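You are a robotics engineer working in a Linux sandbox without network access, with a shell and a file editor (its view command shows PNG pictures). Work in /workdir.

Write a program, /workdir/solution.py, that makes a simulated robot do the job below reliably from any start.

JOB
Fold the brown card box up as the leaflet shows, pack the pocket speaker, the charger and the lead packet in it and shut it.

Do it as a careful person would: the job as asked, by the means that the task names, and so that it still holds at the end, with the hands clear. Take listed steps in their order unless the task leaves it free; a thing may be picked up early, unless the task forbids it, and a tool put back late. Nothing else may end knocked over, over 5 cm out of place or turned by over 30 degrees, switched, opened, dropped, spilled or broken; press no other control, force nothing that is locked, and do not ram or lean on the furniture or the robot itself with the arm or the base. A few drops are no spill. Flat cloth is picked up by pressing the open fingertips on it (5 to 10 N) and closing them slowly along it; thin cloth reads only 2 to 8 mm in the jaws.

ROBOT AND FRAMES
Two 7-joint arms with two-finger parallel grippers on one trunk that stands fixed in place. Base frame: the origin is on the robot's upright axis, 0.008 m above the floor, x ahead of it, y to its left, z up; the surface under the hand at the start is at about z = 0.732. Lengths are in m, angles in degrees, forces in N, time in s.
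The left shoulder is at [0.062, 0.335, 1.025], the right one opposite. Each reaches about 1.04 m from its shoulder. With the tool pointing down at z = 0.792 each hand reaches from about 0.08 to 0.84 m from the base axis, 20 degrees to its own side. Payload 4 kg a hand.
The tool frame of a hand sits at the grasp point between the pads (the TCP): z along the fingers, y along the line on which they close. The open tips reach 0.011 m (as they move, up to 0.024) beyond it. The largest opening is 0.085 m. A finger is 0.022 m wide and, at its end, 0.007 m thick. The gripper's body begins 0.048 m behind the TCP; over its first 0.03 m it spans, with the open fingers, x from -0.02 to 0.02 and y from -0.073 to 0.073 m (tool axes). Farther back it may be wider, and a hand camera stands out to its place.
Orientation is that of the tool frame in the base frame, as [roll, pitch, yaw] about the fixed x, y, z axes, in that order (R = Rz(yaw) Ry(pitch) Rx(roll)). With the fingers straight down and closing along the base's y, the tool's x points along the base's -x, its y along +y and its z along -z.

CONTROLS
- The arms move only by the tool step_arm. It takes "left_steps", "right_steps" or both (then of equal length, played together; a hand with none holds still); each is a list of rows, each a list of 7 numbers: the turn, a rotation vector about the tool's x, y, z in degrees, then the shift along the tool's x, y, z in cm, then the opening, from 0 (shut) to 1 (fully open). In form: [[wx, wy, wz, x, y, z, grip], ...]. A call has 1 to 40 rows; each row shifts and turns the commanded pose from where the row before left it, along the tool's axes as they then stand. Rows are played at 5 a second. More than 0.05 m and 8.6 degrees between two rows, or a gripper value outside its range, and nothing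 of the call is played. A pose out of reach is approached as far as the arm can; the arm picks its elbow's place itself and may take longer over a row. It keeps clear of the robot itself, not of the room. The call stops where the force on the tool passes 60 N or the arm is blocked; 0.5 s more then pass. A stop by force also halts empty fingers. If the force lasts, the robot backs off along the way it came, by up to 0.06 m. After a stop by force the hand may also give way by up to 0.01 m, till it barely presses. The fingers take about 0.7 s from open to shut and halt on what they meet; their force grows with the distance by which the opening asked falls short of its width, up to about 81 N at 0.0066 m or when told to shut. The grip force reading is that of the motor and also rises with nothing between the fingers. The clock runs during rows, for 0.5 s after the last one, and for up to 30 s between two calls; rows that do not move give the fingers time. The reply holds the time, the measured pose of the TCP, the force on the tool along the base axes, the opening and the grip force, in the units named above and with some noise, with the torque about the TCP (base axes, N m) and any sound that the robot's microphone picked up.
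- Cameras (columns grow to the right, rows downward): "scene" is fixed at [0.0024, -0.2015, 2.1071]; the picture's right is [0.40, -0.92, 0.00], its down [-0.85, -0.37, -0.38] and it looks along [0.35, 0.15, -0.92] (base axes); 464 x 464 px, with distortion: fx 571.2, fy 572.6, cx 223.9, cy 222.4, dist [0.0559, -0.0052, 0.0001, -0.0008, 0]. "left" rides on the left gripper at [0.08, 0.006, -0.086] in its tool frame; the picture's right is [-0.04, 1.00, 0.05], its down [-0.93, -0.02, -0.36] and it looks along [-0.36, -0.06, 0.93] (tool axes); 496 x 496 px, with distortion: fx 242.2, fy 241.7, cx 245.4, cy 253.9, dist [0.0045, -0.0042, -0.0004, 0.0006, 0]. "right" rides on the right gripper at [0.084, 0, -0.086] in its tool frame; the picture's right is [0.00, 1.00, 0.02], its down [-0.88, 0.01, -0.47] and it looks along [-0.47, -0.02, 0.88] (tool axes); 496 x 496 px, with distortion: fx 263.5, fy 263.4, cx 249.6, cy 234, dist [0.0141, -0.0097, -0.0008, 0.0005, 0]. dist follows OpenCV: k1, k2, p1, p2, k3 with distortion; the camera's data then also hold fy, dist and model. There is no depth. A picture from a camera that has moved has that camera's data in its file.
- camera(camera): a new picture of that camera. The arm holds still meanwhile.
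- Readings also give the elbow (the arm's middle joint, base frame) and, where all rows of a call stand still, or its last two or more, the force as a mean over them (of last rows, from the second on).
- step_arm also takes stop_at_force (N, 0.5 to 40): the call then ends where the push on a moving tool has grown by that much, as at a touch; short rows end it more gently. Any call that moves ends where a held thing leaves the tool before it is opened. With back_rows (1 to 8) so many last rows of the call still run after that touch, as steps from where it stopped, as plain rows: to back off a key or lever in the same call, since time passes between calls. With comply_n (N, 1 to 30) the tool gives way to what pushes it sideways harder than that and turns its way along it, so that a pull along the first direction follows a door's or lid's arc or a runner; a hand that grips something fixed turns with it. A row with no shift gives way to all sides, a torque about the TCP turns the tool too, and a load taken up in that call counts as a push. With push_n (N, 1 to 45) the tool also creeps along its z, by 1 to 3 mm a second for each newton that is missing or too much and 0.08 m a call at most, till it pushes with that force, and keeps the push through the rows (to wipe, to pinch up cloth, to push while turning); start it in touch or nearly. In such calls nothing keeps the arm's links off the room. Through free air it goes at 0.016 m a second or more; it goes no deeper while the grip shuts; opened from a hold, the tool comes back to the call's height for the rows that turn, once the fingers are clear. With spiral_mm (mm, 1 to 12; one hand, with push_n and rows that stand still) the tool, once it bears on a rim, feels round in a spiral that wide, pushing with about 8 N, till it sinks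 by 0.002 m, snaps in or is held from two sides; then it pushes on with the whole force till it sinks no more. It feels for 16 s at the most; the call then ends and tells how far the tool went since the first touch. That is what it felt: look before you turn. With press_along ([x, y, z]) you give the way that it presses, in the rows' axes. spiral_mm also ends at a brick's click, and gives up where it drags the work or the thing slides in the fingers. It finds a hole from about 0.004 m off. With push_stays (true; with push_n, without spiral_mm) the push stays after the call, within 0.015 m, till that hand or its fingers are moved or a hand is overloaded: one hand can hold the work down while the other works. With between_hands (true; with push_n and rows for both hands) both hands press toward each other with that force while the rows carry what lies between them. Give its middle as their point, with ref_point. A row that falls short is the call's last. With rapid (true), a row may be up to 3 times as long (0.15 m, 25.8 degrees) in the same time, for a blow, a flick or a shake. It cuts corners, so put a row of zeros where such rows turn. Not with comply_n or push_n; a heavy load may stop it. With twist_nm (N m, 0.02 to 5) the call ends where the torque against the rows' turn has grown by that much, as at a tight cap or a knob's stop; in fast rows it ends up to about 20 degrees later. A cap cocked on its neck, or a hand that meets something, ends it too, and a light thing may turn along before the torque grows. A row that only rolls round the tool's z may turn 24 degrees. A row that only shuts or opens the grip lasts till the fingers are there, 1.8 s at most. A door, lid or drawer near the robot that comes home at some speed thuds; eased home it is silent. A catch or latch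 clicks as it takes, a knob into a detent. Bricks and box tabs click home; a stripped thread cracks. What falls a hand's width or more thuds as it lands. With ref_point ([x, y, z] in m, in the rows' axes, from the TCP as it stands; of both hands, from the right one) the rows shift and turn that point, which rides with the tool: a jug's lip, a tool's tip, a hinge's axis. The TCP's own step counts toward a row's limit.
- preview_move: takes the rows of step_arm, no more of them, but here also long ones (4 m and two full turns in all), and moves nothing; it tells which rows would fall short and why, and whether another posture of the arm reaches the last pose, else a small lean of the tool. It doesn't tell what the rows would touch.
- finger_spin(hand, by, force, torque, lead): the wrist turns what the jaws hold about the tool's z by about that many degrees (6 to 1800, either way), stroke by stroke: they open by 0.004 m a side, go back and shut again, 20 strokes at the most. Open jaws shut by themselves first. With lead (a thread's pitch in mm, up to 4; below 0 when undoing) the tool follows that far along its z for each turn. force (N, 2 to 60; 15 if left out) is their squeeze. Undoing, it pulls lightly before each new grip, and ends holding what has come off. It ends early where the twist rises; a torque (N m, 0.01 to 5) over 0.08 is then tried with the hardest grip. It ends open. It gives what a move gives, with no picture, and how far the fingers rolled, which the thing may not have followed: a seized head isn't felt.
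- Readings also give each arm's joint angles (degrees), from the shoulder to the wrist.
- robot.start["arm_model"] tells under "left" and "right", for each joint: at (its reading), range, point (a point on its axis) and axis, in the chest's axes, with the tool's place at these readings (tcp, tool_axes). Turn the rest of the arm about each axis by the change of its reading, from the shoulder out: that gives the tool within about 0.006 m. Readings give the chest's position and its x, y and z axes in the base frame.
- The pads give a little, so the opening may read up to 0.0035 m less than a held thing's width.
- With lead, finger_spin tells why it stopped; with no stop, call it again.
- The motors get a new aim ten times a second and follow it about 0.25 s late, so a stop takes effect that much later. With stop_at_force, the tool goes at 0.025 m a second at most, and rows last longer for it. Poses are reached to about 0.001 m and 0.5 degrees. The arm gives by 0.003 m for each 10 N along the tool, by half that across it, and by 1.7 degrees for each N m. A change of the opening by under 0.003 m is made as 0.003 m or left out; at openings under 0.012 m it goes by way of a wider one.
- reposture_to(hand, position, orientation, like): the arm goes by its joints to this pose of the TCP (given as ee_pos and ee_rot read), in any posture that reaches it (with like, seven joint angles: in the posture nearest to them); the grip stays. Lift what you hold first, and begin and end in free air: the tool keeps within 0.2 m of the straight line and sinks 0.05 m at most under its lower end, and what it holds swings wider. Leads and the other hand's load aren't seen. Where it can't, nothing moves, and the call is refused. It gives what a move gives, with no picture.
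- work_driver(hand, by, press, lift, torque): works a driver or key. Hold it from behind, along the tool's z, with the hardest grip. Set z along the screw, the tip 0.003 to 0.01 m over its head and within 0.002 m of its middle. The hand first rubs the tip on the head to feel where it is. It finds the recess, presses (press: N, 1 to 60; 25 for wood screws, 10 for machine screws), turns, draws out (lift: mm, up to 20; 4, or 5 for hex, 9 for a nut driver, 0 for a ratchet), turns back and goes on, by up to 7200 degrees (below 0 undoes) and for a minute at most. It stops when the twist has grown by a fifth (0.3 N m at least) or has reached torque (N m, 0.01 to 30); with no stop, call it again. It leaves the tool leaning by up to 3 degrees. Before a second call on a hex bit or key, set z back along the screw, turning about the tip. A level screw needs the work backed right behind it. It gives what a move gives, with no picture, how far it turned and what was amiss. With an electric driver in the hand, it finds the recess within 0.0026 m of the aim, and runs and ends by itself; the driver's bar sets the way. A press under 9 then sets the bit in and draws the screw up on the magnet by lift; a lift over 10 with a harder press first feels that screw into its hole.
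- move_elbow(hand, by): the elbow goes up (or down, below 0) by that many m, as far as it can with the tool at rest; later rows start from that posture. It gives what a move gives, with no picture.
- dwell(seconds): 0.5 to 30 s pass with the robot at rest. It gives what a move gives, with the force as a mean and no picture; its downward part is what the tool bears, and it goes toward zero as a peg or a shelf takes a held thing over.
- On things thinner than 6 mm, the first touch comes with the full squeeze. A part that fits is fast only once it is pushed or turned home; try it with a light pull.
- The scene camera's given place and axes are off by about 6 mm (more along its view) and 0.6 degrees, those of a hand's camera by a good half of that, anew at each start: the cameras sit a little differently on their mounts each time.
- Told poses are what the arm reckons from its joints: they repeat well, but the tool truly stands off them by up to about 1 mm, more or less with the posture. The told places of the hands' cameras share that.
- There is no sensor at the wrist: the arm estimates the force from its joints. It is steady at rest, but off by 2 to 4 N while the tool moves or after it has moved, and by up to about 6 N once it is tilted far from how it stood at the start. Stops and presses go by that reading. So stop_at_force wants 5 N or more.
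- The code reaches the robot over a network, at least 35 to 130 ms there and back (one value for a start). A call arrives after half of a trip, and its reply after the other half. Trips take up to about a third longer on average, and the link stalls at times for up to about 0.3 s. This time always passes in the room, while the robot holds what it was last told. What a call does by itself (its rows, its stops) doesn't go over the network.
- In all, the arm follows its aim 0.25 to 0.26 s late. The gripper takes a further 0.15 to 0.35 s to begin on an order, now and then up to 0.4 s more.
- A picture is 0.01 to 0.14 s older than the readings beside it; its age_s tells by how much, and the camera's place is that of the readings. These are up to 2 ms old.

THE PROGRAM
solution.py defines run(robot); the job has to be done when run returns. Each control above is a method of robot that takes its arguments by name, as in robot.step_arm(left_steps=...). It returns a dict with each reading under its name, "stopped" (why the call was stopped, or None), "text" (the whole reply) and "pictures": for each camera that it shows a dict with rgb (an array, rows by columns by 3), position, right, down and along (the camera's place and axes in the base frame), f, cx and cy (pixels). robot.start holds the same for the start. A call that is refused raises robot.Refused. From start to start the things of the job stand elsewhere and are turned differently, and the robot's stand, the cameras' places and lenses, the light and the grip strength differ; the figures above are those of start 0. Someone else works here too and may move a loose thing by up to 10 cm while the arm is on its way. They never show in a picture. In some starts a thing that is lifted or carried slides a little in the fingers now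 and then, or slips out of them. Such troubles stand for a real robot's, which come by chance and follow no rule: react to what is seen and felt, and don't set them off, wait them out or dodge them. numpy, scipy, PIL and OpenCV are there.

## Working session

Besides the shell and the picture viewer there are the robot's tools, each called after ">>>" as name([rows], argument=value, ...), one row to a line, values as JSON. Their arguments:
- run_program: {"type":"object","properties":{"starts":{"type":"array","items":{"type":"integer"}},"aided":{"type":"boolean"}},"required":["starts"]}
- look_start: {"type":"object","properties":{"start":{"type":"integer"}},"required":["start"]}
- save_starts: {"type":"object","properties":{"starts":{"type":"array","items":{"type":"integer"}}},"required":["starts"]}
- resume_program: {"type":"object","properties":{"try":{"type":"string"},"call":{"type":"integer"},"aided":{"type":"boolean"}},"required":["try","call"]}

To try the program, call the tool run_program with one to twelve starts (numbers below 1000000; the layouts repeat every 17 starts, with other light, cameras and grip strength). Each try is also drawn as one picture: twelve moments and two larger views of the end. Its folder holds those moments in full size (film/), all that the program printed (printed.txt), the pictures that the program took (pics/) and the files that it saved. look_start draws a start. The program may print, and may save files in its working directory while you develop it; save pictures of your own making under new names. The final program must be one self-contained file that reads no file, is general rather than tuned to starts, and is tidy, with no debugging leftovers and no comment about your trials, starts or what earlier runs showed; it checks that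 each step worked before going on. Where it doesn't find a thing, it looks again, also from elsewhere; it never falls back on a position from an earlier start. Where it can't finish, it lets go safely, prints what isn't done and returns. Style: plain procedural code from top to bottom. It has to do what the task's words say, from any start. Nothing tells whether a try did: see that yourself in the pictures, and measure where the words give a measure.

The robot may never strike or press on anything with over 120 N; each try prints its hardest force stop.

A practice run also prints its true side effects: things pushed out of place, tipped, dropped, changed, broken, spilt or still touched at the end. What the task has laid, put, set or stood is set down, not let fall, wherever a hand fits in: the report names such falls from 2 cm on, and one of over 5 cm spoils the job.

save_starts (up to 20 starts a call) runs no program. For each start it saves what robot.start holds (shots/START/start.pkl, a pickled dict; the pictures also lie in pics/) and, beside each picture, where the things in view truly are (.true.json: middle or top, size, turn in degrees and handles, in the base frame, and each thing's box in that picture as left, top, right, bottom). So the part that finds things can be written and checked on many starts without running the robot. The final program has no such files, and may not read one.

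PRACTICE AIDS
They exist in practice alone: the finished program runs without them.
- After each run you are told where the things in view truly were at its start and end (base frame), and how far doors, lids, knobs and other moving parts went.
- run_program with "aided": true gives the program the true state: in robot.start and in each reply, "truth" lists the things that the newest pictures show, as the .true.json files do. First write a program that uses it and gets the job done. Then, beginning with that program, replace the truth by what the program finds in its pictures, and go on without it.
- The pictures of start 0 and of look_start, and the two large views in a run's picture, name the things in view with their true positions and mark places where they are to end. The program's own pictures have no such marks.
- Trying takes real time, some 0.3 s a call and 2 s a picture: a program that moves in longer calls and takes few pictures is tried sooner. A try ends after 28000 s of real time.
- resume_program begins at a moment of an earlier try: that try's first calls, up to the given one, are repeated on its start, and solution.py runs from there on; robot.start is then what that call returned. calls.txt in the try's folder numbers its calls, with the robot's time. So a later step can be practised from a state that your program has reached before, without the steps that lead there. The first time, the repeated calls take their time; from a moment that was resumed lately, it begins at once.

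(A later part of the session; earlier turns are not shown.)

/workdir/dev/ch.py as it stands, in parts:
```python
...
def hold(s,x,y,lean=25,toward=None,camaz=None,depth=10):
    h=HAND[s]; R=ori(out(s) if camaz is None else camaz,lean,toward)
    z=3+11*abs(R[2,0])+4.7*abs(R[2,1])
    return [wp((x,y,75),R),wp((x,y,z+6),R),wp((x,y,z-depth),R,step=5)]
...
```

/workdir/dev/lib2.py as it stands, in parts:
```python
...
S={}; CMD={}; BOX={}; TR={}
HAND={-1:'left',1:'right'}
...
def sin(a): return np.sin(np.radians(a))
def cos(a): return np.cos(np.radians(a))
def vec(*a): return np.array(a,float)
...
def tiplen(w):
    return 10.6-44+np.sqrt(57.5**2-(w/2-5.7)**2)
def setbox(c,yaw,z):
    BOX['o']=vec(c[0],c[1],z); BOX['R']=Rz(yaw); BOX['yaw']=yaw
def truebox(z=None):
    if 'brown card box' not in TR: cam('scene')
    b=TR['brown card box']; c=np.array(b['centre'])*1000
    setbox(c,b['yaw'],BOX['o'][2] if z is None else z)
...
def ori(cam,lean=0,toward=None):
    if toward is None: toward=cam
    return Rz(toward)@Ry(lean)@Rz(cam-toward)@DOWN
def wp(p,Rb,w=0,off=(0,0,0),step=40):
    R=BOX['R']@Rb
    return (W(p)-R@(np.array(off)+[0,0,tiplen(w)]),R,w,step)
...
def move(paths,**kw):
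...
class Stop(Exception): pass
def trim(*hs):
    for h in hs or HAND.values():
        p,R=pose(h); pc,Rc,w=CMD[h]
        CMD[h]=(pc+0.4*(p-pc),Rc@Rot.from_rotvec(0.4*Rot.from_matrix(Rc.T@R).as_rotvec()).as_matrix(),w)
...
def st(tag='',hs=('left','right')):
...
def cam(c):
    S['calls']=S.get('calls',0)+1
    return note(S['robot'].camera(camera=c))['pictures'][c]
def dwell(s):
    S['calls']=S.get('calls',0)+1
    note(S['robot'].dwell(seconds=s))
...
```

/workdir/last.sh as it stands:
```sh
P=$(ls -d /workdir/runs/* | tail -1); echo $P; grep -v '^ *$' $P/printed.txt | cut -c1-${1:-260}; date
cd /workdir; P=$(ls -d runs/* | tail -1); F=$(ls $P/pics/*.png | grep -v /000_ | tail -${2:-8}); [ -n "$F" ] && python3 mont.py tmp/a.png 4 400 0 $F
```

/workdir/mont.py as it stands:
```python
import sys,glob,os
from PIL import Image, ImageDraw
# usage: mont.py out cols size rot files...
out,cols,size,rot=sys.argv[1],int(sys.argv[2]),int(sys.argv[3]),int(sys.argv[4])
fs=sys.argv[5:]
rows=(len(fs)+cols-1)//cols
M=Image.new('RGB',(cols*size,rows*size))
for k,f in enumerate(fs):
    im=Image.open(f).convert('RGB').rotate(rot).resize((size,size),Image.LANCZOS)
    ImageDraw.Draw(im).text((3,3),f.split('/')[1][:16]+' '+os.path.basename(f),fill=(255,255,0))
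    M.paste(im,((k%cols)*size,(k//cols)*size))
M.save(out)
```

>>> resume_program(try="012_start1", call=58, aided=true)

```text
start 1: the program ran to its end; ended at 173 s after 31 calls; force stops 0; side effects: speaker box is still touched; picture: runs/015_start1/film.png
truly, at the start (base frame, m): brown card box middle [0.501, -0.023, 0.75], turned -72.0 degrees; pocket speaker middle [0.687, 0.281, 0.759], turned -144.0 degrees; brown card box inside top [0.503, -0.022, 0.752], turned -72.0 degrees; charger middle [0.509, -0.279, 0.759], turned -149.0 degrees; lead packet middle [0.613, 0.22, 0.759], turned 75.0 degrees; brown card box right front ear middle [0.457, -0.152, 0.75], turned to -0.0 degrees (shut 90.0, open 0.0); brown card box right side middle [0.535, -0.127, 0.75], turned to 0.0 degrees (shut 90.0, open 0.0); brown card box right back ear middle [0.609, -0.102, 0.75], turned to 0.0 degrees (shut 90.0, open 0.0); brown card box front wall middle [0.426, -0.047, 0.75], turned to -0.0 degrees (shut 90.0, open 0.0); brown card box wall top middle [0.401, -0.055, 0.75], turned to -0.0 degrees (shut 90.0, open 0.0); brown card box inner wall middle [0.377, -0.063, 0.75], turned to -0.0 degrees (shut 90.0, open 0.0); brown card box back wall middle [0.576, 0.001, 0.75], turned to -0.0 degrees (shut 90.0, open 0.0); brown card box right lid wing middle [0.679, -0.068, 0.75], turned to 0.0 degrees (shut 90.0, open 0.0); leaflet middle [0.766, -0.371, 0.882], turned -87.0 degrees; brown card box lid middle [0.647, 0.024, 0.75], turned to -0.0 degrees (shut 90.0, open 0.0); brown card box left back ear middle [0.542, 0.105, 0.75], turned to 0.0 degrees (shut 90.0, open 0.0)
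truly, at the end (base frame, m): brown card box middle [0.498, 0.015, 0.75], turned -80.0 degrees; pocket speaker middle [0.687, 0.281, 0.759], turned -144.0 degrees; brown card box inside top [0.5, 0.015, 0.752], turned -80.0 degrees; charger middle [0.509, -0.279, 0.759], turned -149.0 degrees; lead packet middle [0.613, 0.22, 0.759], turned 75.0 degrees; brown card box left side middle [0.482, 0.105, 0.772], turned to 76.8 degrees (shut 90.0, open 0.0); brown card box left back ear middle [0.539, 0.09, 0.778], turned to 90.4 degrees (shut 90.0, open 0.0); brown card box left front ear middle [0.435, 0.068, 0.779], turned to 90.2 degrees (shut 90.0, open 0.0); brown card box inner wall middle [0.412, -0.001, 0.791], turned to 1.3 degrees (shut 90.0, open 0.0); brown card box wall top middle [0.402, -0.003, 0.768], turned to 93.4 degrees (shut 90.0, open 0.0); brown card box front wall middle [0.422, 0.001, 0.757], turned to 18.0 degrees (shut 90.0, open 0.0); brown card box back wall middle [0.576, 0.029, 0.75], turned to 0.0 degrees (shut 90.0, open 0.0); brown card box right front ear middle [0.457, -0.058, 0.779], turned to 90.0 degrees (shut 90.0, open 0.0); brown card box right back ear middle [0.562, -0.042, 0.778], turned to 90.6 degrees (shut 90.0, open 0.0); brown card box right side middle [0.515, -0.076, 0.772], turned to 76.7 degrees (shut 90.0, open 0.0); brown card box left lid wing middle [0.634, 0.139, 0.75], turned to 0.0 degrees (shut 90.0, open 0.0)
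truly, parts that move: brown card box right front ear turns from 90 (shut) to 0 (open) degrees: -0 at the start, -0 to 113.1 on the way, 90 at the end; brown card box right side turns from 90 (shut) to 0 (open) degrees: 0 at the start, 0 to 80 on the way, 76.7 at the end; brown card box right back ear turns from 90 (shut) to 0 (open) degrees: 0 at the start, 0 to 90.8 on the way, 90.6 at the end; brown card box front wall turns from 90 (shut) to 0 (open) degrees: -0 at the start, -0 to 61.9 on the way, 18 at the end; brown card box wall top turns from 90 (shut) to 0 (open) degrees: -0 at the start, -0 to 158.2 on the way, 93.4 at the end; brown card box inner wall turns from 90 (shut) to 0 (open) degrees: -0 at the start, -0.4 to 14.6 on the way, 1.3 at the end; brown card box back wall turns from 90 (shut) to 0 (open) degrees: -0 at the start, -0 to 0.1 on the way, 0 at the end; brown card box right lid wing turns from 90 (shut) to 0 (open) degrees: 0 at the start, 0 to 0 on the way, 0 at the end
```

```bash
cd /workdir; bash last.sh 260 6
```

```text
/workdir/runs/015_start1
  4  141.9 lift       R[2.0 -71.3 57.3] e[-1.9 3.5 0.4] F[4.9 -4.8 2.2] w85.1/3 | RS73 LS74 RFE90 LFE90 RBE91 LBE91 FW10 WT50 IW15 box[0.2 3.0 1.3] -87.0 t0
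  5  143.7 slide      R[-0.3 -62.6 16.5] e[0.3 1.9 -0.8] F[-1.3 0.6 4.0] w85.1/2 | RS73 LS74 RFE90 LFE90 RBE91 LBE91 WT72 IW8 box[0.2 3.0 1.3] -87.0 t0
  7  145.1 doze       R[0.5 -55.3 31.1] e[-0.5 3.6 1.6] F[-0.2 -3.6 -3.8] w85.1/2 | RS73 LS74 RFE90 LFE90 RBE91 LBE91 FW18 WT63 IW5 box[0.2 4.0 1.3] -87.0 t0
  8  146.1 doze       R[0.7 -45.5 42.8] e[-0.7 3.8 -0.1] F[1.4 -4.9 1.4] w85.1/2 | RS73 LS74 RFE90 LFE90 RBE91 LBE91 FW34 WT63 IW4 box[0.2 4.0 1.3] -87.0 t0
  9  147.0 doze       R[0.6 -33.4 49.7] e[-0.5 3.6 -1.7] F[-1.4 -7.1 5.4] w85.8/3 | RS73 LS74 RFE90 LFE90 RBE91 LBE91 FW48 WT70 IW4 box[0.2 4.0 1.3] -87.0 t0
 10  148.4 doze       R[0.5 -20.2 51.2] e[-0.4 9.2 -5.2] F[3.2 -17.1 14.1] w85.8/4 | RS73 LS74 RFE90 LFE90 RBE91 LBE91 FW60 WT82 IW2 box[0.3 6.0 1.3] -86.0 t0
 13  155.2 again      R[0.2 -146.6 54.1] e[-0.1 0.6 -1.1] F[-0.7 -0.6 1.7] w44.2/0 | RS73 LS74 RFE90 LFE90 RBE91 LBE91 FW31 WT46 IW2 box[0.4 7.0 1.3] -86.0 t0
 14  157.2 roll       R[-0.1 -92.3 54.3] e[0.2 1.3 -1.3] F[-0.9 -1.7 2.0] w44.2/0 | RS73 LS74 RFE90 LFE90 RBE91 LBE91 FW42 WT69 IW5 box[0.4 7.0 1.3] -86.0 t0
 15  158.5 roll       R[0.2 -67.6 53.9] e[-0.1 1.6 -0.9] F[-0.1 -1.3 3.5] w44.2/0 | RS73 LS74 RFE90 LFE90 RBE91 LBE91 FW58 WT75 IW6 box[0.4 7.0 1.3] -86.0 t0
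 16  159.5 roll       R[0.1 -53.8 53.6] e[-0.0 2.8 -0.6] F[0.4 -3.8 2.9] w44.8/2 | RS73 LS74 RFE90 LFE90 RBE91 LBE91 FW59 WT80 IW6 box[0.4 7.0 1.3] -86.0 t0
 17  160.4 roll       R[2.0 -46.2 54.6] e[-1.9 8.9 -1.7] F[2.8 -15.0 5.2] w45.1/6 | RS73 LS74 RFE90 LFE90 RBE91 LBE90 FW61 WT79 IW5 box[-0.4 12.0 1.3] -84.0 t0
 19  161.7 roll       R[1.9 -45.1 48.4] e[-1.9 8.4 -7.1] F[3.9 -16.2 19.0] w41.9/6 | RS75 LS75 RFE94 LFE94 RBE91 LBE90 FW61 WT88 IW5 box[-1.3 13.1 1.3] -83.0 t0
 20  162.6 roll       R[1.8 -45.4 43.8] e[-1.8 7.9 -9.6] F[8.5 -16.0 23.4] w40.0/10 | RS78 LS78 RFE99 LFE99 RBE91 LBE90 FW62 WT92 IW4 box[-1.3 13.1 1.3] -83.0 t0
 21  163.8 roll       R[1.9 -48.7 41.6] e[-1.9 9.0 -19.3] F[11.9 -20.2 39.9] w36.8/12 | RS80 LS80 RFE100 LFE100 RBE91 LBE90 FW59 WT100 IW1 box[-1.3 13.1 1.3] -83.0 t0
 23  165.4 pinch      R[4.5 -60.8 15.0] e[-4.3 14.8 -0.8] F[7.2 -22.3 11.5] w23.7/10 | RS80 LS80 RFE102 LFE102 RBE91 LBE90 FW15 WT147 box[-4.7 25.3 1.3] -80.0 t0
 24  167.1 pinch      R[0.8 -51.6 11.6] e[-0.8 2.4 -1.6] F[0.5 -3.3 5.2] w14.4/0 | RS78 LS78 RFE105 LFE105 RBE91 LBE90 FW5 WT158 IW6 box[-4.7 25.3 1.3] -80.0 t0
 25  168.3 pinch      R[1.1 -51.9 11.7] e[-1.0 1.3 -1.7] F[0.4 -1.4 3.6] w10.9/0 | RS78 LS78 RFE105 LFE105 RBE91 LBE90 FW5 WT158 IW6 box[-3.7 24.2 1.3] -80.0 t0
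 26  169.6 pinch      R[1.1 -52.9 11.9] e[-1.0 0.8 -1.9] F[0.7 0.5 4.0] w8.0/0 | RS78 LS78 RFE104 LFE104 RBE91 LBE90 FW4 WT158 IW6 box[-3.8 23.2 1.3] -80.0 t0
 27  171.2 pinch      R[1.2 -53.0 11.9] e[-1.1 0.9 -1.9] F[0.8 0.3 4.0] w8.0/0 | RS78 LS78 RFE104 LFE104 RBE91 LBE90 FW4 WT158 IW6 box[-3.8 23.2 1.3] -80.0 t0
 29  172.2 open       R[-0.3 -51.2 13.6] e[0.4 1.2 -1.6] F[-0.3 -1.9 2.6] w40.3/0 | RS78 LS78 RFE113 LFE113 RBE91 LBE90 FW11 WT158 IW6 box[-2.8 23.2 1.3] -80.0 t0
 30  173.1 open       R[0.1 -51.4 80.4] e[-0.0 1.4 -0.4] F[-0.1 -1.5 1.9] w40.0/0 | RS77 LS77 RFE90 LFE90 RBE91 LBE90 FW18 WT94 IW1 box[-2.9 21.2 1.3] -80.0 t0
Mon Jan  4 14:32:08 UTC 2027
```

View /workdir/tmp/a.png

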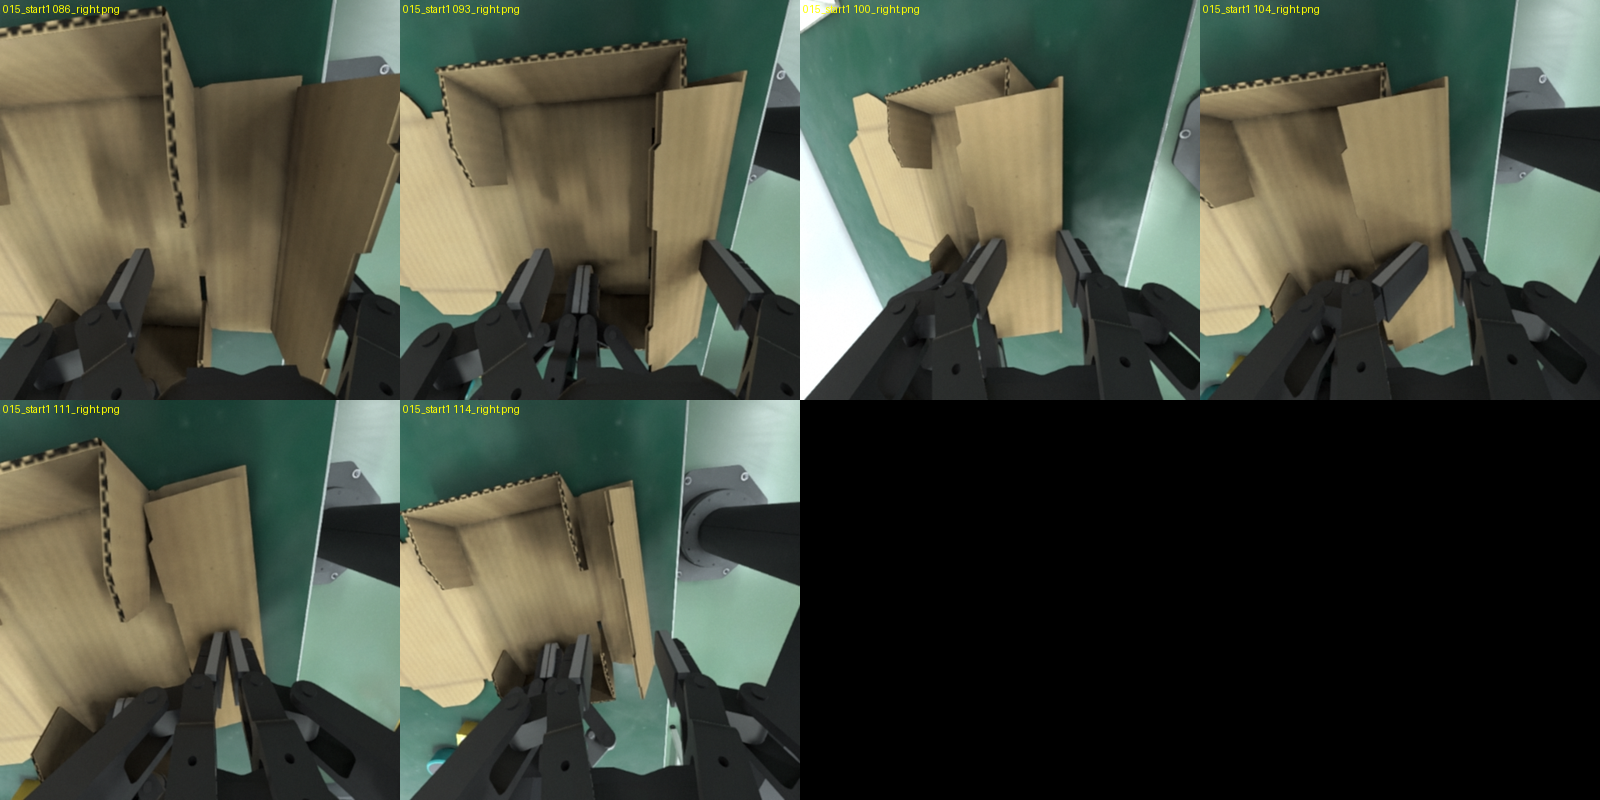

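```bash
cd /workdir; ls runs/015_start1/film; python3 mont.py tmp/a.png 2 800 0 runs/015_start1/pics/093_right.png runs/015_start1/pics/100_right.png
```

```text
00_132s.png
01_132s.png
02_132s.png
03_142s.png
04_142s.png
05_152s.png
06_152s.png
07_160s.png
08_160s.png
09_170s.png
10_170s.png
11_173s.png
```

View /workdir/tmp/a.png

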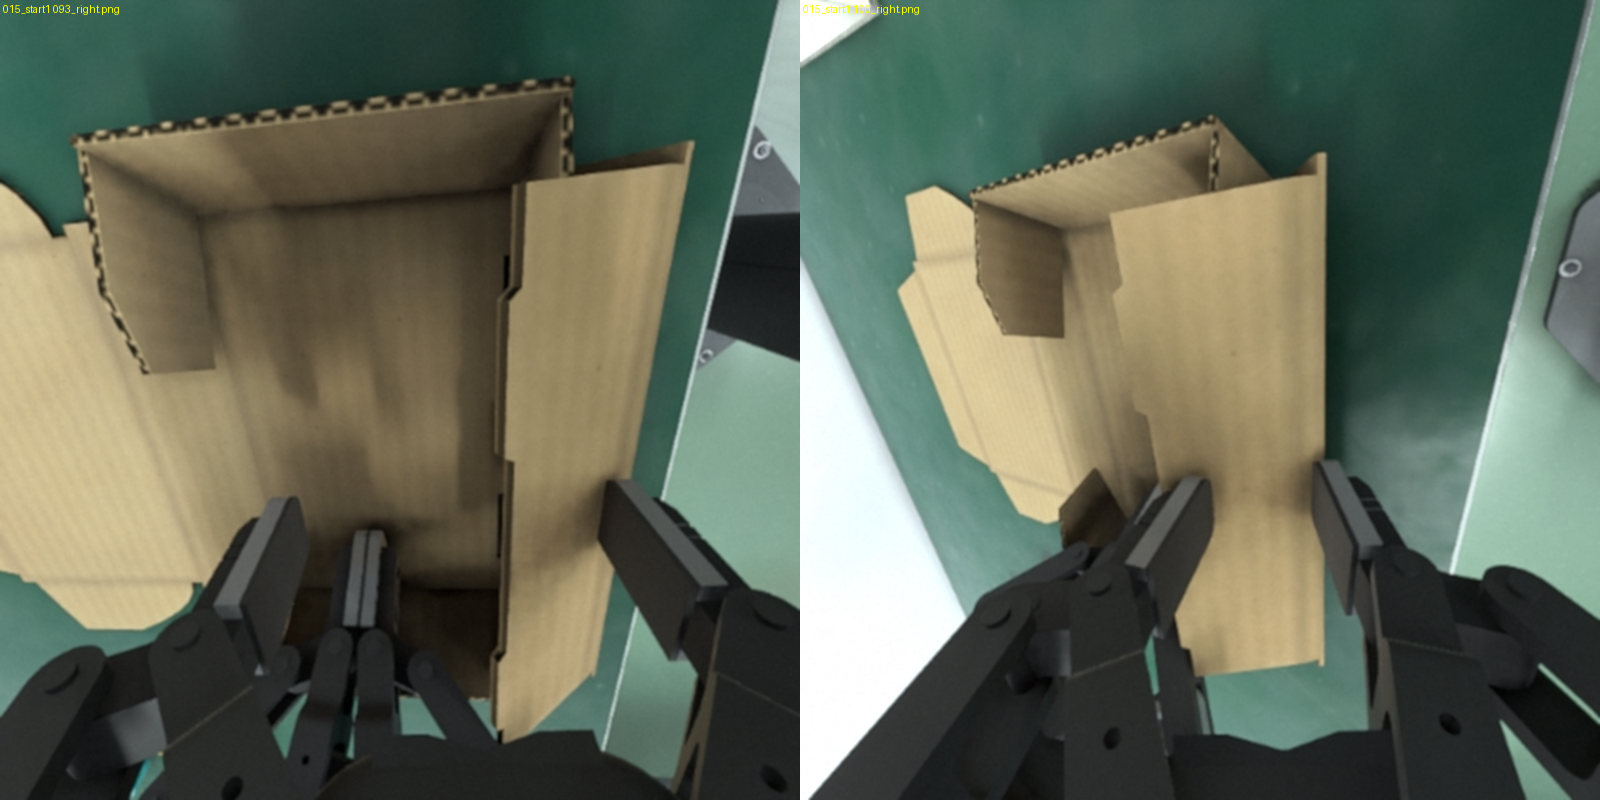

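View /workdir/runs/015_start1/film.png

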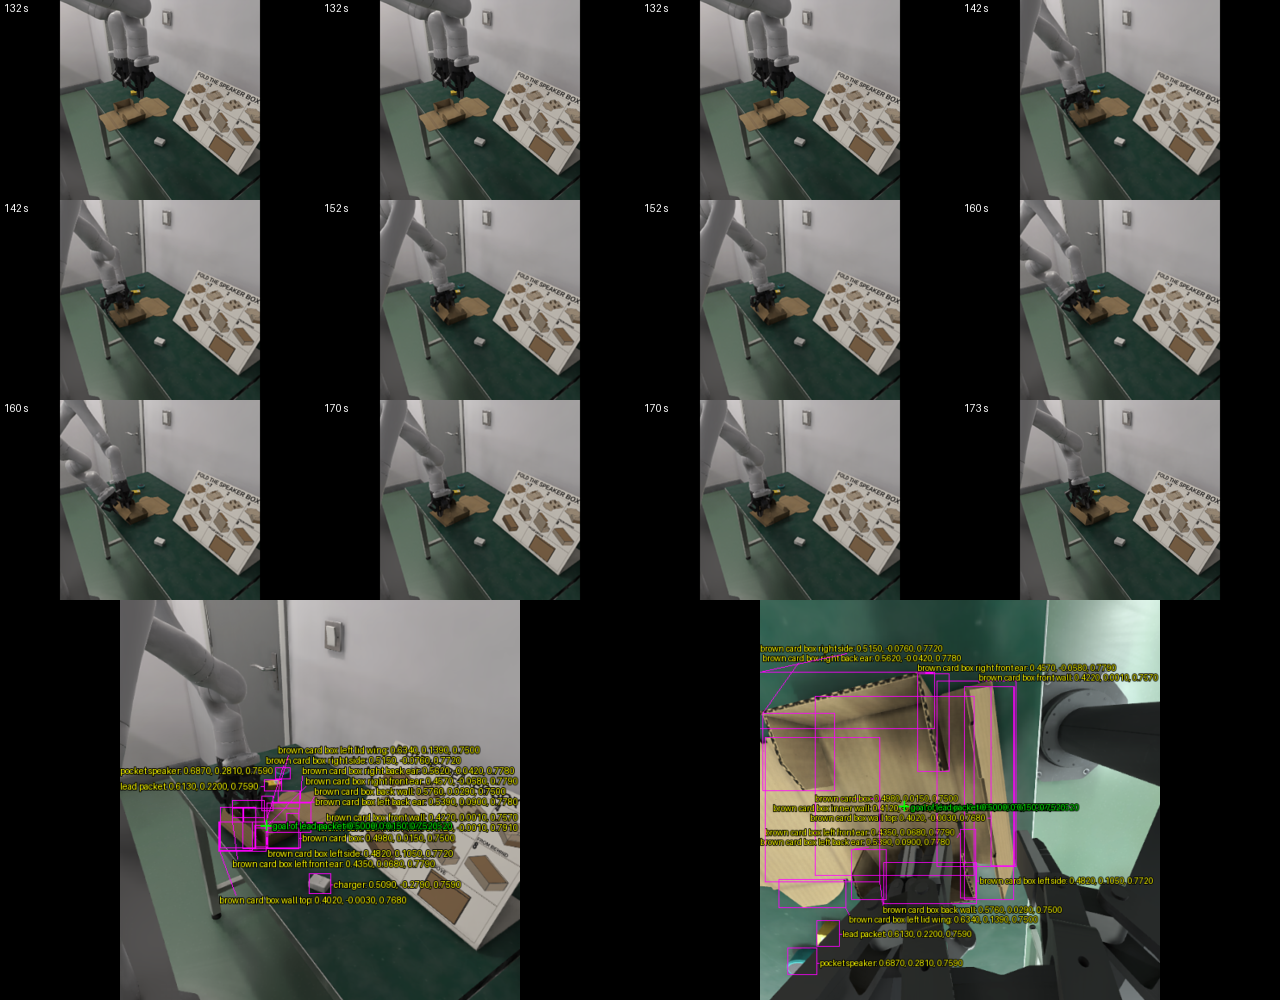

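```bash
cd /workdir
cat > dev/col.py <<'E'
import numpy as np
from scipy.spatial import cKDTree
from matplotlib.path import Path
exec(open('/workdir/dev/lib2.py').read())
def mir(P): return [(-x,y) for x,y in P][::-1]
def rc(x0,x1,y0,y1): return [(x0,y0),(x1,y0),(x1,y1),(x0,y1)]
FE=[(88.5,-53.2),(88.5,-111),(111,-111),(130,-101),(130,-53.2)]
BE=[(88.5,53.2),(130,53.2),(130,94),(111,104),(88.5,104)]
WG=[(81.9,108),(90,110.5),(100,119),(110,133),(118,149),(118,183),(81.9,197)]
PAN={'B':(None,None,0,rc(-86.5,86.5,-56.5,56.5)),
'RS':('B',(1,0),86.5,rc(86.5,131.7,-53.2,53.2)),'LS':('B',(-1,0),86.5,rc(-131.7,-86.5,-53.2,53.2)),
'RFE':('RS',(0,-1),53.2,FE),'LFE':('LS',(0,-1),53.2,mir(FE)),'RBE':('RS',(0,1),53.2,BE),'LBE':('LS',(0,1),53.2,mir(BE)),
'FW':('B',(0,-1),56.6,rc(-86.5,86.5,-101.9,-56.6)),'WT':('FW',(0,-1),101.9,rc(-83,83,-108.5,-101.9)),'IW':('WT',(0,-1),108.5,rc(-83,83,-153,-108.5)),
'BW':('B',(0,1),56.5,rc(-85,85,56.5,101.6)),'LID':('BW',(0,1),101.6,rc(-81.9,81.9,101.6,204.7)),
'RW':('LID',(1,0),81.9,WG),'LW':('LID',(-1,0),81.9,mir(WG)),'FL':('LID',(0,1),204.7,[(-76,204.7),(76,204.7),(65,240.7),(-65,240.7)])}
def frames(A):
    F={}
    for k,(par,d,at,P) in PAN.items():
        if par is None: F[k]=(np.eye(3),np.zeros(3)); continue
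        d=vec(*d,0); R=Rot.from_rotvec(np.cross(d,[0,0,1])*np.radians(A.get(k,0))).as_matrix(); c=d*at+[0,0,1.5]
        R0,t0=F[par]; F[k]=(R0@R,R0@(c-R@c)+t0)
    return F
PP={}
for k,(par,d,at,P) in PAN.items():
    P=np.array(P); g=np.mgrid[P[:,0].min():P[:,0].max():3,P[:,1].min():P[:,1].max():3].reshape(2,-1).T
    g=g[Path(P).contains_points(g)]
    e=np.concatenate([np.linspace(a,b,int(np.linalg.norm(b-a)/2)+2) for a,b in zip(P,np.roll(P,-1,0))])
    g=np.concatenate([g,e]); PP[k]=np.c_[g,np.full(len(g),1.5)]
def boxpts(A):
    return {k:PP[k]@R.T+t for k,(R,t) in frames(A).items()}
def prism(poly,x0,x1,s=3.):
    P=np.array(poly,float); e=np.concatenate([np.linspace(a,b,int(np.linalg.norm(b-a)/s)+2) for a,b in zip(P,np.roll(P,-1,0))])
    g=np.mgrid[P[:,0].min():P[:,0].max():s,P[:,1].min():P[:,1].max():s].reshape(2,-1).T; g=g[Path(P).contains_points(g)]
    return np.concatenate([np.c_[np.full(len(e),x),e] for x in np.linspace(x0,x1,int((x1-x0)/s)+2)]+[np.c_[np.full(len(g),x),g] for x in (x0,x1)])
import functools
@functools.lru_cache(None)
def handpts(w):
    t=tiplen(w); a=w/2; k=62+11*(w/85)**0.7; H={}
    for s,n in ((1,'+'),(-1,'-')):
        m=lambda P:[(s*y,z) for y,z in P]
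        H['pad'+n]=prism(m([(a,t),(a+4.5,t),(a+7,t-3),(a+7,t-37.5),(a,t-37.5)]),-11,11,2)
        H['back'+n]=prism(m([(a+7,t-2),(a+13,t-7),(a+13,t-47),(a+3,t-47)]),-8,8,2)
        H['link'+n]=prism(m([(a+13,t-32),(a+31,t-47),(k,-63),(k-10,-80),(a+19,t-55),(a+2,t-45)]),-13.5,13.5)
        H['spring'+n]=prism(m([(a+1,t-44),(a+13,t-44),(19,-77),(7,-77)]),-19.5,19.5)
    H['palm']=prism([(-14,-48),(14,-48),(42,-75),(42,-100),(-42,-100),(-42,-75)],-20,20,4)
    th=np.arange(0,360,7); H['cyl']=np.array([(r*cos(x),r*sin(x),z) for z in np.arange(-330,-79,5) for x in th for r in [44 if z<-135 else 37.5]])
    H['block']=prism(rc(-25,25,-120,-83),-53,-28,4); H['cam']=prism(rc(-25,25,-112,-78),40,100,4); H['vis']=prism(rc(-46,46,-170,-130),35,78,4)
    return H
def place(q):
    p,R,w=q[:3]; return {k:(v@R.T+p-BOX['o'])@BOX['R'] for k,v in handpts(round(w)).items()}
def gaps(A,Bb,lim=12,skip=(),less=0):
    names=np.concatenate([[k]*len(v) for k,v in Bb.items()]); T=cKDTree(np.concatenate(list(Bb.values()))); o=[]
    for k,v in A.items():
        if k in skip: continue
        d,i=T.query(v,distance_upper_bound=lim+less+1)
        ok=np.isfinite(d)
        for n in set(names[i[ok]]): 
            x=d[ok][names[i[ok]]==n].min()-less
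            if x<lim: o.append((round(x),k+'/'+n))
    return ' '.join(f'{n}:{d}' for d,n in sorted(o)[:5])
def low(H): return min((round(v[:,2].min()),k) for k,v in H.items() if k[:3] not in('pad','bac'))
setbox((0,0),0,0)
E
cat > tmp/t.py <<'E'
exec(open('dev/col.py').read())
def out(s): return 90-90*s
def outer(y,z,lean=5,w=85,x=0): return wp((x,y,z),ori(0,lean,-90),w,(0,w/2,0))
T=dict(RS=76,LS=76,RFE=90,LFE=90,RBE=90,LBE=90)
states=[(dict(T,FW=10,WT=50,IW=15),(-110,54,5,85)),(dict(T,FW=0,WT=72,IW=8),(-103,12,5,85)),(dict(T,FW=60,WT=60),(-75,44,5,85)),(dict(T,FW=90,WT=45),(-56,42,5,85)),(dict(T,FW=90,WT=60),(-56,42,30,44)),(dict(T,FW=90,WT=90,LS=90,RS=90),(-56,34,0,38)),(dict(T,FW=90,WT=90,IW=60,LS=90,RS=90),(-56,14,0,22))]
for x,y,ca,le,to in ((-50,10,180,25,180),(-45,25,180,25,180),(-45,20,90,25,150),(-45,20,120,25,150),(-50,20,135,25,150),(-45,15,135,30,135),(-50,15,110,20,140)):
    R=ori(ca,le,to); H=place(wp((x,y,3+11*abs(R[2,0])+4.7*abs(R[2,1])),R))
    print('holder',x,y,ca,le,to)
    for A,o in states:
        print('   ',o,'|',gaps(H,boxpts(A),10,('pad+','pad-','back+','back-'),1.5),'|',gaps(H,place(outer(*o,x=10)),15))
E
python3 tmp/t.py
```

```text
Traceback (most recent call last):
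  File "/workdir/tmp/t.py", line 1, in <module>
    exec(open('dev/col.py').read())
    ~~~~^^^^^^^^^^^^^^^^^^^^^^^^^^^
  File "<string>", line 3, in <module>
ModuleNotFoundError: No module named 'matplotlib'
```

```bash
cd /workdir; python3 - <<'E'
s=open('dev/col.py').read()
s=s.replace("from matplotlib.path import Path","""import cv2
class Path:
    def __init__(s,P): s.P=np.array(P,np.float32)
    def contains_points(s,g): return np.array([cv2.pointPolygonTest(s.P,(float(x),float(y)),False)>=0 for x,y in g],bool)""")
open('dev/col.py','w').write(s)
E
time python3 tmp/t.py
```

```text
holder -50 10 180 25 180
    (-110, 54, 5, 85) | link+/LBE:6 spring+/LS:6 spring-/LS:6 | 
    (-103, 12, 5, 85) | link+/LBE:6 spring+/LS:6 spring-/LS:6 | 
    (-75, 44, 5, 85) | link-/IW:2 link+/LBE:6 spring+/LS:6 spring-/LS:6 | block/block:11
    (-56, 42, 5, 85) | link-/IW:-1 palm/IW:2 link+/LBE:6 spring+/LS:6 spring-/LS:6 | block/block:9
    (-56, 42, 30, 44) | link-/IW:-1 palm/IW:4 spring-/IW:5 link+/LBE:6 spring+/LS:6 | 
    (-56, 34, 0, 38) | link-/IW:-1 spring+/LS:0 spring-/IW:0 spring-/LS:0 link+/LS:2 | block/block:9
    (-56, 14, 0, 22) | spring+/LS:0 spring-/LS:0 link+/LS:2 link-/LS:2 link+/LBE:10 | block/block:7
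holder -45 25 180 25 180
    (-110, 54, 5, 85) | link+/LBE:-1 | 
    (-103, 12, 5, 85) | link+/LBE:-1 | 
    (-75, 44, 5, 85) | link+/LBE:-1 | 
    (-56, 42, 5, 85) | link+/LBE:-1 link-/IW:-1 | block/block:5
    (-56, 42, 30, 44) | link+/LBE:-1 link-/IW:-1 | 
    (-56, 34, 0, 38) | link+/LBE:-1 link-/IW:0 spring+/LS:0 spring-/LS:0 link+/LS:6 | block/block:13
    (-56, 14, 0, 22) | link+/LBE:-1 spring+/LS:0 spring-/LS:0 link+/LS:6 link-/LS:6 | 
holder -45 20 90 25 150
    (-110, 54, 5, 85) | link-/LS:-1 spring+/LBE:1 spring-/LBE:1 link-/LBE:7 link+/LBE:8 | 
    (-103, 12, 5, 85) | link-/LS:-1 spring+/LBE:1 spring-/LBE:1 link-/LBE:7 link+/LBE:8 | 
    (-75, 44, 5, 85) | link-/LS:-1 spring+/LBE:1 spring-/LBE:1 link-/LBE:7 link+/LBE:8 | 
    (-56, 42, 5, 85) | link-/LS:-1 spring+/LBE:1 spring-/LBE:1 link-/LBE:7 link+/LBE:8 | link+/spring-:11
    (-56, 42, 30, 44) | link-/LS:-1 spring+/LBE:1 spring-/LBE:1 link-/LBE:7 link+/LBE:8 | 
    (-56, 34, 0, 38) | link-/LS:-1 spring-/LBE:2 spring+/LBE:3 spring-/LS:7 link-/LBE:8 | 
    (-56, 14, 0, 22) | link-/LS:-1 spring-/LBE:2 spring+/LBE:3 spring-/LS:7 link-/LBE:8 | 
holder -45 20 120 25 150
    (-110, 54, 5, 85) | spring+/LBE:-1 link-/LS:0 link+/LBE:1 spring-/LBE:5 | 
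    (-103, 12, 5, 85) | spring+/LBE:-1 link-/LS:0 link+/LBE:1 spring-/LBE:5 | 
    (-75, 44, 5, 85) | spring+/LBE:-1 link-/LS:0 link+/LBE:1 spring-/LBE:5 | 
    (-56, 42, 5, 85) | spring+/LBE:-1 link-/LS:0 link+/LBE:1 spring-/LBE:5 | block/block:11
    (-56, 42, 30, 44) | spring+/LBE:-1 link-/LS:0 link+/LBE:1 spring-/LBE:5 | 
    (-56, 34, 0, 38) | link+/LBE:-1 link-/LS:-1 spring+/LBE:0 spring-/LS:0 spring-/LBE:6 | 
    (-56, 14, 0, 22) | link+/LBE:-1 link-/LS:-1 spring+/LBE:0 spring-/LS:0 spring-/LBE:6 | 
holder -50 20 135 25 150
    (-110, 54, 5, 85) | link-/LS:-1 spring+/LBE:-1 link+/LBE:0 spring-/LS:5 spring-/LBE:9 | 
    (-103, 12, 5, 85) | link-/LS:-1 spring+/LBE:-1 link+/LBE:0 spring-/LS:5 spring-/LBE:9 | 
    (-75, 44, 5, 85) | link-/LS:-1 spring+/LBE:-1 link+/LBE:0 spring-/LS:5 spring-/LBE:9 | 
    (-56, 42, 5, 85) | link-/LS:-1 spring+/LBE:-1 link+/LBE:0 spring-/LS:5 spring-/LBE:9 | 
    (-56, 42, 30, 44) | link-/LS:-1 spring+/LBE:-1 link+/LBE:0 spring-/LS:5 spring-/LBE:9 | 
    (-56, 34, 0, 38) | link+/LBE:-1 link-/LS:-1 spring-/LS:-1 spring+/LBE:0 spring+/LS:5 | 
    (-56, 14, 0, 22) | link+/LBE:-1 link-/LS:-1 spring-/LS:-1 spring+/LBE:0 spring+/LS:5 | 
holder -45 15 135 30 135
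    (-110, 54, 5, 85) | link+/LBE:-1 spring+/LBE:-1 link-/LS:0 spring-/LBE:6 spring-/LS:9 | 
    (-103, 12, 5, 85) | link+/LBE:-1 spring+/LBE:-1 link-/LS:0 spring-/LBE:6 spring-/LS:9 | 
    (-75, 44, 5, 85) | link+/LBE:-1 spring+/LBE:-1 link-/LS:0 spring-/LBE:6 spring-/LS:9 | 
    (-56, 42, 5, 85) | link+/LBE:-1 spring+/LBE:-1 link-/LS:0 spring-/LBE:6 spring-/LS:9 | 
    (-56, 42, 30, 44) | link+/LBE:-1 spring+/LBE:-1 link-/LS:0 spring-/LBE:6 spring-/LS:9 | 
    (-56, 34, 0, 38) | link+/LBE:-1 link-/LS:-1 spring+/LBE:-1 spring-/LS:-1 spring-/LBE:7 | 
    (-56, 14, 0, 22) | link+/LBE:-1 link-/LS:-1 spring+/LBE:-1 spring-/LS:-1 spring-/LBE:7 | 
holder -50 15 110 20 140
    (-110, 54, 5, 85) | link-/LS:0 spring+/LBE:2 link+/LBE:8 spring-/LBE:8 | 
    (-103, 12, 5, 85) | link-/LS:0 spring+/LBE:2 link+/LBE:8 spring-/LBE:8 | 
    (-75, 44, 5, 85) | link-/LS:0 spring+/LBE:2 link+/LBE:8 spring-/LBE:8 | link+/link-:11
    (-56, 42, 5, 85) | link-/LS:0 spring+/LBE:2 link+/LBE:8 spring-/LBE:8 | block/block:0 link+/spring-:6 link+/link-:8
    (-56, 42, 30, 44) | link-/LS:0 spring+/LBE:2 link+/LBE:8 spring-/LBE:8 | 
    (-56, 34, 0, 38) | link-/LS:-1 spring-/LS:3 spring+/LBE:5 link+/LBE:7 link-/IW:8 | block/block:13
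    (-56, 14, 0, 22) | link-/LS:-1 spring-/LS:3 spring+/LBE:5 link+/LBE:7 spring-/LBE:9 | 
real	0m1.332s
user	0m1.415s
sys	0m0.080s
```

```bash
cd /workdir; cat > tmp/t.py <<'E'
exec(open('dev/col.py').read())
def out(s): return 90-90*s
def outer(y,z,lean=5,w=85,x=0): return wp((x,y,z),ori(0,lean,-90),w,(0,w/2,0))
T=dict(RS=76,LS=76,RFE=90,LFE=90,RBE=90,LBE=90)
states=[(dict(T,FW=0,WT=72,IW=8),(-103,12,5,85)),(dict(T,FW=60,WT=60),(-75,44,20,85)),(dict(T,FW=90,WT=45),(-56,42,25,85)),(dict(T,FW=90,WT=60),(-56,42,30,44)),(dict(T,FW=90,WT=90,LS=90,RS=90),(-56,34,0,38)),(dict(T,FW=90,WT=90,IW=60,LS=90,RS=90),(-56,14,0,22))]
for x,y,ca,le,to in ((0,28,180,35,90),(0,28,180,35,110),(-5,25,180,35,110),(-10,25,180,35,100),(-10,28,180,40,100)):
    R=ori(ca,le,to); H=place(wp((x,y,3+11*abs(R[2,0])+4.7*abs(R[2,1])),R))
    print('holder',x,y,ca,le,to,low(H))
    for A,o in states:
        print('   ',o,'|',gaps(H,boxpts(A),10,('pad+','pad-','back+','back-'),1.5),'|',gaps(H,place(outer(*o,x=10)),15),'|',gaps(place(outer(*o,x=10)),boxpts(A),6,(),1.5))
E
python3 tmp/t.py
```

```text
holder 0 28 180 35 90 (24, 'link+')
    (-103, 12, 5, 85) |  |  | back+/IW:-1 link+/IW:-1 pad+/IW:-1 spring+/IW:2
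    (-75, 44, 20, 85) |  | link-/back-:14 | pad+/IW:-1 pad+/WT:-1 pad+/FW:0 back+/FW:3 back+/WT:3
    (-56, 42, 25, 85) |  | link-/back-:1 link-/pad-:3 link-/link-:7 | pad+/FW:-1 pad+/WT:0 back+/FW:5
    (-56, 42, 30, 44) |  |  | back-/IW:-1 pad+/FW:-1 pad-/IW:-1 pad+/WT:0 back+/FW:5
    (-56, 34, 0, 38) |  | link-/link-:1 | back-/IW:-1 pad+/FW:-1 pad+/WT:-1 pad-/IW:-1 back+/FW:4
    (-56, 14, 0, 22) |  | link-/link-:6 | pad+/FW:-1 pad+/WT:-1 pad-/IW:-1 back+/FW:2 back+/WT:2
holder 0 28 180 35 110 (24, 'link+')
    (-103, 12, 5, 85) |  |  | back+/IW:-1 link+/IW:-1 pad+/IW:-1 spring+/IW:2
    (-75, 44, 20, 85) |  | link-/back-:12 link-/link-:12 | pad+/IW:-1 pad+/WT:-1 pad+/FW:0 back+/FW:3 back+/WT:3
    (-56, 42, 25, 85) |  | link-/pad-:1 link-/back-:5 link-/link-:5 | pad+/FW:-1 pad+/WT:0 back+/FW:5
    (-56, 42, 30, 44) |  |  | back-/IW:-1 pad+/FW:-1 pad-/IW:-1 pad+/WT:0 back+/FW:5
    (-56, 34, 0, 38) |  | link-/link-:2 | back-/IW:-1 pad+/FW:-1 pad+/WT:-1 pad-/IW:-1 back+/FW:4
    (-56, 14, 0, 22) |  | link-/link-:4 | pad+/FW:-1 pad+/WT:-1 pad-/IW:-1 back+/FW:2 back+/WT:2
holder -5 25 180 35 110 (24, 'link+')
    (-103, 12, 5, 85) | spring+/LBE:9 |  | back+/IW:-1 link+/IW:-1 pad+/IW:-1 spring+/IW:2
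    (-75, 44, 20, 85) | spring+/LBE:9 | link-/back-:12 link-/link-:13 | pad+/IW:-1 pad+/WT:-1 pad+/FW:0 back+/FW:3 back+/WT:3
    (-56, 42, 25, 85) | spring+/LBE:9 | link-/pad-:5 link-/link-:8 link-/back-:10 link-/spring-:14 | pad+/FW:-1 pad+/WT:0 back+/FW:5
    (-56, 42, 30, 44) | spring+/LBE:9 |  | back-/IW:-1 pad+/FW:-1 pad-/IW:-1 pad+/WT:0 back+/FW:5
    (-56, 34, 0, 38) | spring+/LBE:6 link+/LBE:10 spring-/LBE:10 | link-/link-:6 palm/link-:14 | back-/IW:-1 pad+/FW:-1 pad+/WT:-1 pad-/IW:-1 back+/FW:4
    (-56, 14, 0, 22) | spring+/LBE:6 link+/LBE:10 spring-/LBE:10 | link-/link-:6 | pad+/FW:-1 pad+/WT:-1 pad-/IW:-1 back+/FW:2 back+/WT:2
holder -10 25 180 35 100 (24, 'link+')
    (-103, 12, 5, 85) | spring+/LBE:8 spring-/LBE:10 |  | back+/IW:-1 link+/IW:-1 pad+/IW:-1 spring+/IW:2
    (-75, 44, 20, 85) | spring+/LBE:8 spring-/LBE:10 | link-/back-:12 link-/link-:12 | pad+/IW:-1 pad+/WT:-1 pad+/FW:0 back+/FW:3 back+/WT:3
    (-56, 42, 25, 85) | spring+/LBE:8 spring-/LBE:10 | link-/pad-:3 link-/link-:5 link-/back-:7 | pad+/FW:-1 pad+/WT:0 back+/FW:5
    (-56, 42, 30, 44) | spring+/LBE:8 spring-/LBE:10 |  | back-/IW:-1 pad+/FW:-1 pad-/IW:-1 pad+/WT:0 back+/FW:5
    (-56, 34, 0, 38) | spring+/LBE:6 link+/LBE:8 spring-/LBE:9 | link-/link-:3 | back-/IW:-1 pad+/FW:-1 pad+/WT:-1 pad-/IW:-1 back+/FW:4
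    (-56, 14, 0, 22) | spring+/LBE:6 link+/LBE:8 spring-/LBE:9 | link-/link-:4 | pad+/FW:-1 pad+/WT:-1 pad-/IW:-1 back+/FW:2 back+/WT:2
holder -10 28 180 40 100 (22, 'link+')
    (-103, 12, 5, 85) | spring+/LBE:8 spring-/LBE:8 |  | back+/IW:-1 link+/IW:-1 pad+/IW:-1 spring+/IW:2
    (-75, 44, 20, 85) | spring+/LBE:8 spring-/LBE:8 |  | pad+/IW:-1 pad+/WT:-1 pad+/FW:0 back+/FW:3 back+/WT:3
    (-56, 42, 25, 85) | spring+/LBE:8 spring-/LBE:8 | link-/back-:9 link-/pad-:10 link-/link-:15 | pad+/FW:-1 pad+/WT:0 back+/FW:5
    (-56, 42, 30, 44) | spring+/LBE:8 spring-/LBE:8 |  | back-/IW:-1 pad+/FW:-1 pad-/IW:-1 pad+/WT:0 back+/FW:5
    (-56, 34, 0, 38) | spring+/LBE:6 spring-/LBE:6 link+/LBE:8 | link-/link-:8 | back-/IW:-1 pad+/FW:-1 pad+/WT:-1 pad-/IW:-1 back+/FW:4
    (-56, 14, 0, 22) | spring+/LBE:6 spring-/LBE:6 link+/LBE:8 | link-/link-:14 | pad+/FW:-1 pad+/WT:-1 pad-/IW:-1 back+/FW:2 back+/WT:2
```

```bash
cd /workdir; cat dev/lib2.py dev/ch.py > solution.py; cat >> solution.py <<'E'
def main():
    setbox((477,11),-87.5,748.7); cam('left'); truebox()
    s=1; h=HAND[s]; o=HAND[-s]
    def outer(y,z,lean=5,w=85,step=40): return wp((s*10,y,z),ori(out(s),lean,-90),w,(0,s*w/2,0),step)
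    move({o:hold(-s,-s*7,31,40,90+10*s,depth=14)})
    move({h:[outer(-163,120),outer(-163,10)]}); trim(h)
    move({h:[outer(-158,0,step=5),outer(-145,0,step=5)]+[outer(y,z,step=6) for y,z in ((-142,15),(-137,29),(-129,42),(-120,50),(-110,54))]}); st('lift')
    move({h:[outer(y,z,5,65,8) for y,z in ((-103,35),(-103,12),)]}); st('slide',[h])
    cam(h)
    for P in (((-99,19,8),(-94,29,12)),((-84,38,17),),((-72,42,22),),((-61,42,25),(-53,40,25))):
        move({h:[outer(*p,65,8) for p in P]}); st('doze',[h])
    dwell(3); cam(h); st('held')
    move({h:[outer(-80,45,25,65,15),outer(-115,60,25,65,25),outer(-130,100,25,65),outer(-165,90,30,44),outer(-165,40,30,44)]}); st('again',[h])
    for y in (-110,-85,-70,-55):
        move({h:[outer(y,40,30,44,8)]}); st('roll',[h])
    cam(h)
    for P in ((-55,36,15,41),(-55,32,3,36),(-55,22,0,32)):
        move({h:[outer(*P,5)]}); st('roll',[h])
        if np.linalg.norm(S[h+'_force'])>30: raise Stop()
    cam(h)
    for z,w in ((14,22),(10,14),(10,11),(10,8)):
        move({h:[outer(-56,z,0,w,2)]}); st('pinch',[h])
    dwell(1);st('pinch',[h]); cam(h)
    move({h:[outer(-70,12,0,40,step=2)]}); st('open',[h])
    move({h:[outer(-70,80,0,40)]}); st('open')
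    cam(h)
E
```

```text
(no output)
```

>>> resume_program(try="012_start1", call=58, aided=true)

```text
start 1: the program ran to its end; ended at 163 s after 21 calls; force stops 0; side effects: speaker box is still touched; speaker box inner is still touched; picture: runs/016_start1/film.png
truly, at the start (base frame, m): brown card box middle [0.501, -0.023, 0.75], turned -72.0 degrees; pocket speaker middle [0.687, 0.281, 0.759], turned -144.0 degrees; brown card box inside top [0.503, -0.022, 0.752], turned -72.0 degrees; charger middle [0.509, -0.279, 0.759], turned -149.0 degrees; lead packet middle [0.613, 0.22, 0.759], turned 75.0 degrees; brown card box right front ear middle [0.457, -0.152, 0.75], turned to -0.0 degrees (shut 90.0, open 0.0); brown card box right side middle [0.535, -0.127, 0.75], turned to 0.0 degrees (shut 90.0, open 0.0); brown card box right back ear middle [0.609, -0.102, 0.75], turned to 0.0 degrees (shut 90.0, open 0.0); brown card box front wall middle [0.426, -0.047, 0.75], turned to -0.0 degrees (shut 90.0, open 0.0); brown card box wall top middle [0.401, -0.055, 0.75], turned to -0.0 degrees (shut 90.0, open 0.0); brown card box inner wall middle [0.377, -0.063, 0.75], turned to -0.0 degrees (shut 90.0, open 0.0); brown card box back wall middle [0.576, 0.001, 0.75], turned to -0.0 degrees (shut 90.0, open 0.0); brown card box right lid wing middle [0.679, -0.068, 0.75], turned to 0.0 degrees (shut 90.0, open 0.0); leaflet middle [0.766, -0.371, 0.882], turned -87.0 degrees; brown card box lid middle [0.647, 0.024, 0.75], turned to -0.0 degrees (shut 90.0, open 0.0); brown card box left back ear middle [0.542, 0.105, 0.75], turned to 0.0 degrees (shut 90.0, open 0.0)
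truly, at the end (base frame, m): brown card box middle [0.48, 0.01, 0.75], turned -87.0 degrees; pocket speaker middle [0.687, 0.281, 0.759], turned -144.0 degrees; brown card box inside top [0.482, 0.011, 0.752], turned -87.0 degrees; charger middle [0.509, -0.279, 0.759], turned -149.0 degrees; lead packet middle [0.613, 0.22, 0.759], turned 75.0 degrees; brown card box inner wall middle [0.422, 0.008, 0.793], turned to -2.4 degrees (shut 90.0, open 0.0); brown card box back wall middle [0.559, 0.014, 0.75], turned to 0.0 degrees (shut 90.0, open 0.0); brown card box wall top middle [0.398, 0.006, 0.786], turned to 115.2 degrees (shut 90.0, open 0.0); brown card box front wall middle [0.409, 0.007, 0.768], turned to 49.5 degrees (shut 90.0, open 0.0); brown card box left back ear middle [0.53, 0.077, 0.776], turned to 90.6 degrees (shut 90.0, open 0.0); brown card box right front ear middle [0.443, -0.056, 0.776], turned to 117.0 degrees (shut 90.0, open 0.0); brown card box right back ear middle [0.536, -0.051, 0.776], turned to 90.7 degrees (shut 90.0, open 0.0); brown card box left front ear middle [0.437, 0.073, 0.776], turned to 116.8 degrees (shut 90.0, open 0.0); brown card box left side middle [0.476, 0.1, 0.773], turned to 82.4 degrees (shut 90.0, open 0.0); brown card box right side middle [0.485, -0.079, 0.773], turned to 82.3 degrees (shut 90.0, open 0.0); brown card box lid middle [0.633, 0.018, 0.75], turned to -0.0 degrees (shut 90.0, open 0.0)
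truly, parts that move: brown card box right front ear turns from 90 (shut) to 0 (open) degrees: -0 at the start, -0 to 126.1 on the way, 117 at the end; brown card box right side turns from 90 (shut) to 0 (open) degrees: 0 at the start, 0 to 82.7 on the way, 82.3 at the end; brown card box right back ear turns from 90 (shut) to 0 (open) degrees: 0 at the start, 0 to 90.8 on the way, 90.7 at the end; brown card box front wall turns from 90 (shut) to 0 (open) degrees: -0 at the start, -0 to 51.4 on the way, 49.5 at the end; brown card box wall top turns from 90 (shut) to 0 (open) degrees: -0 at the start, -0 to 115.2 on the way, 115.2 at the end; brown card box inner wall turns from 90 (shut) to 0 (open) degrees: -0 at the start, -2.4 to 14.1 on the way, -2.4 at the end; brown card box back wall turns from 90 (shut) to 0 (open) degrees: -0 at the start, -0 to -0 on the way, 0 at the end; brown card box right lid wing turns from 90 (shut) to 0 (open) degrees: 0 at the start, 0 to 0 on the way, 0 at the end
```

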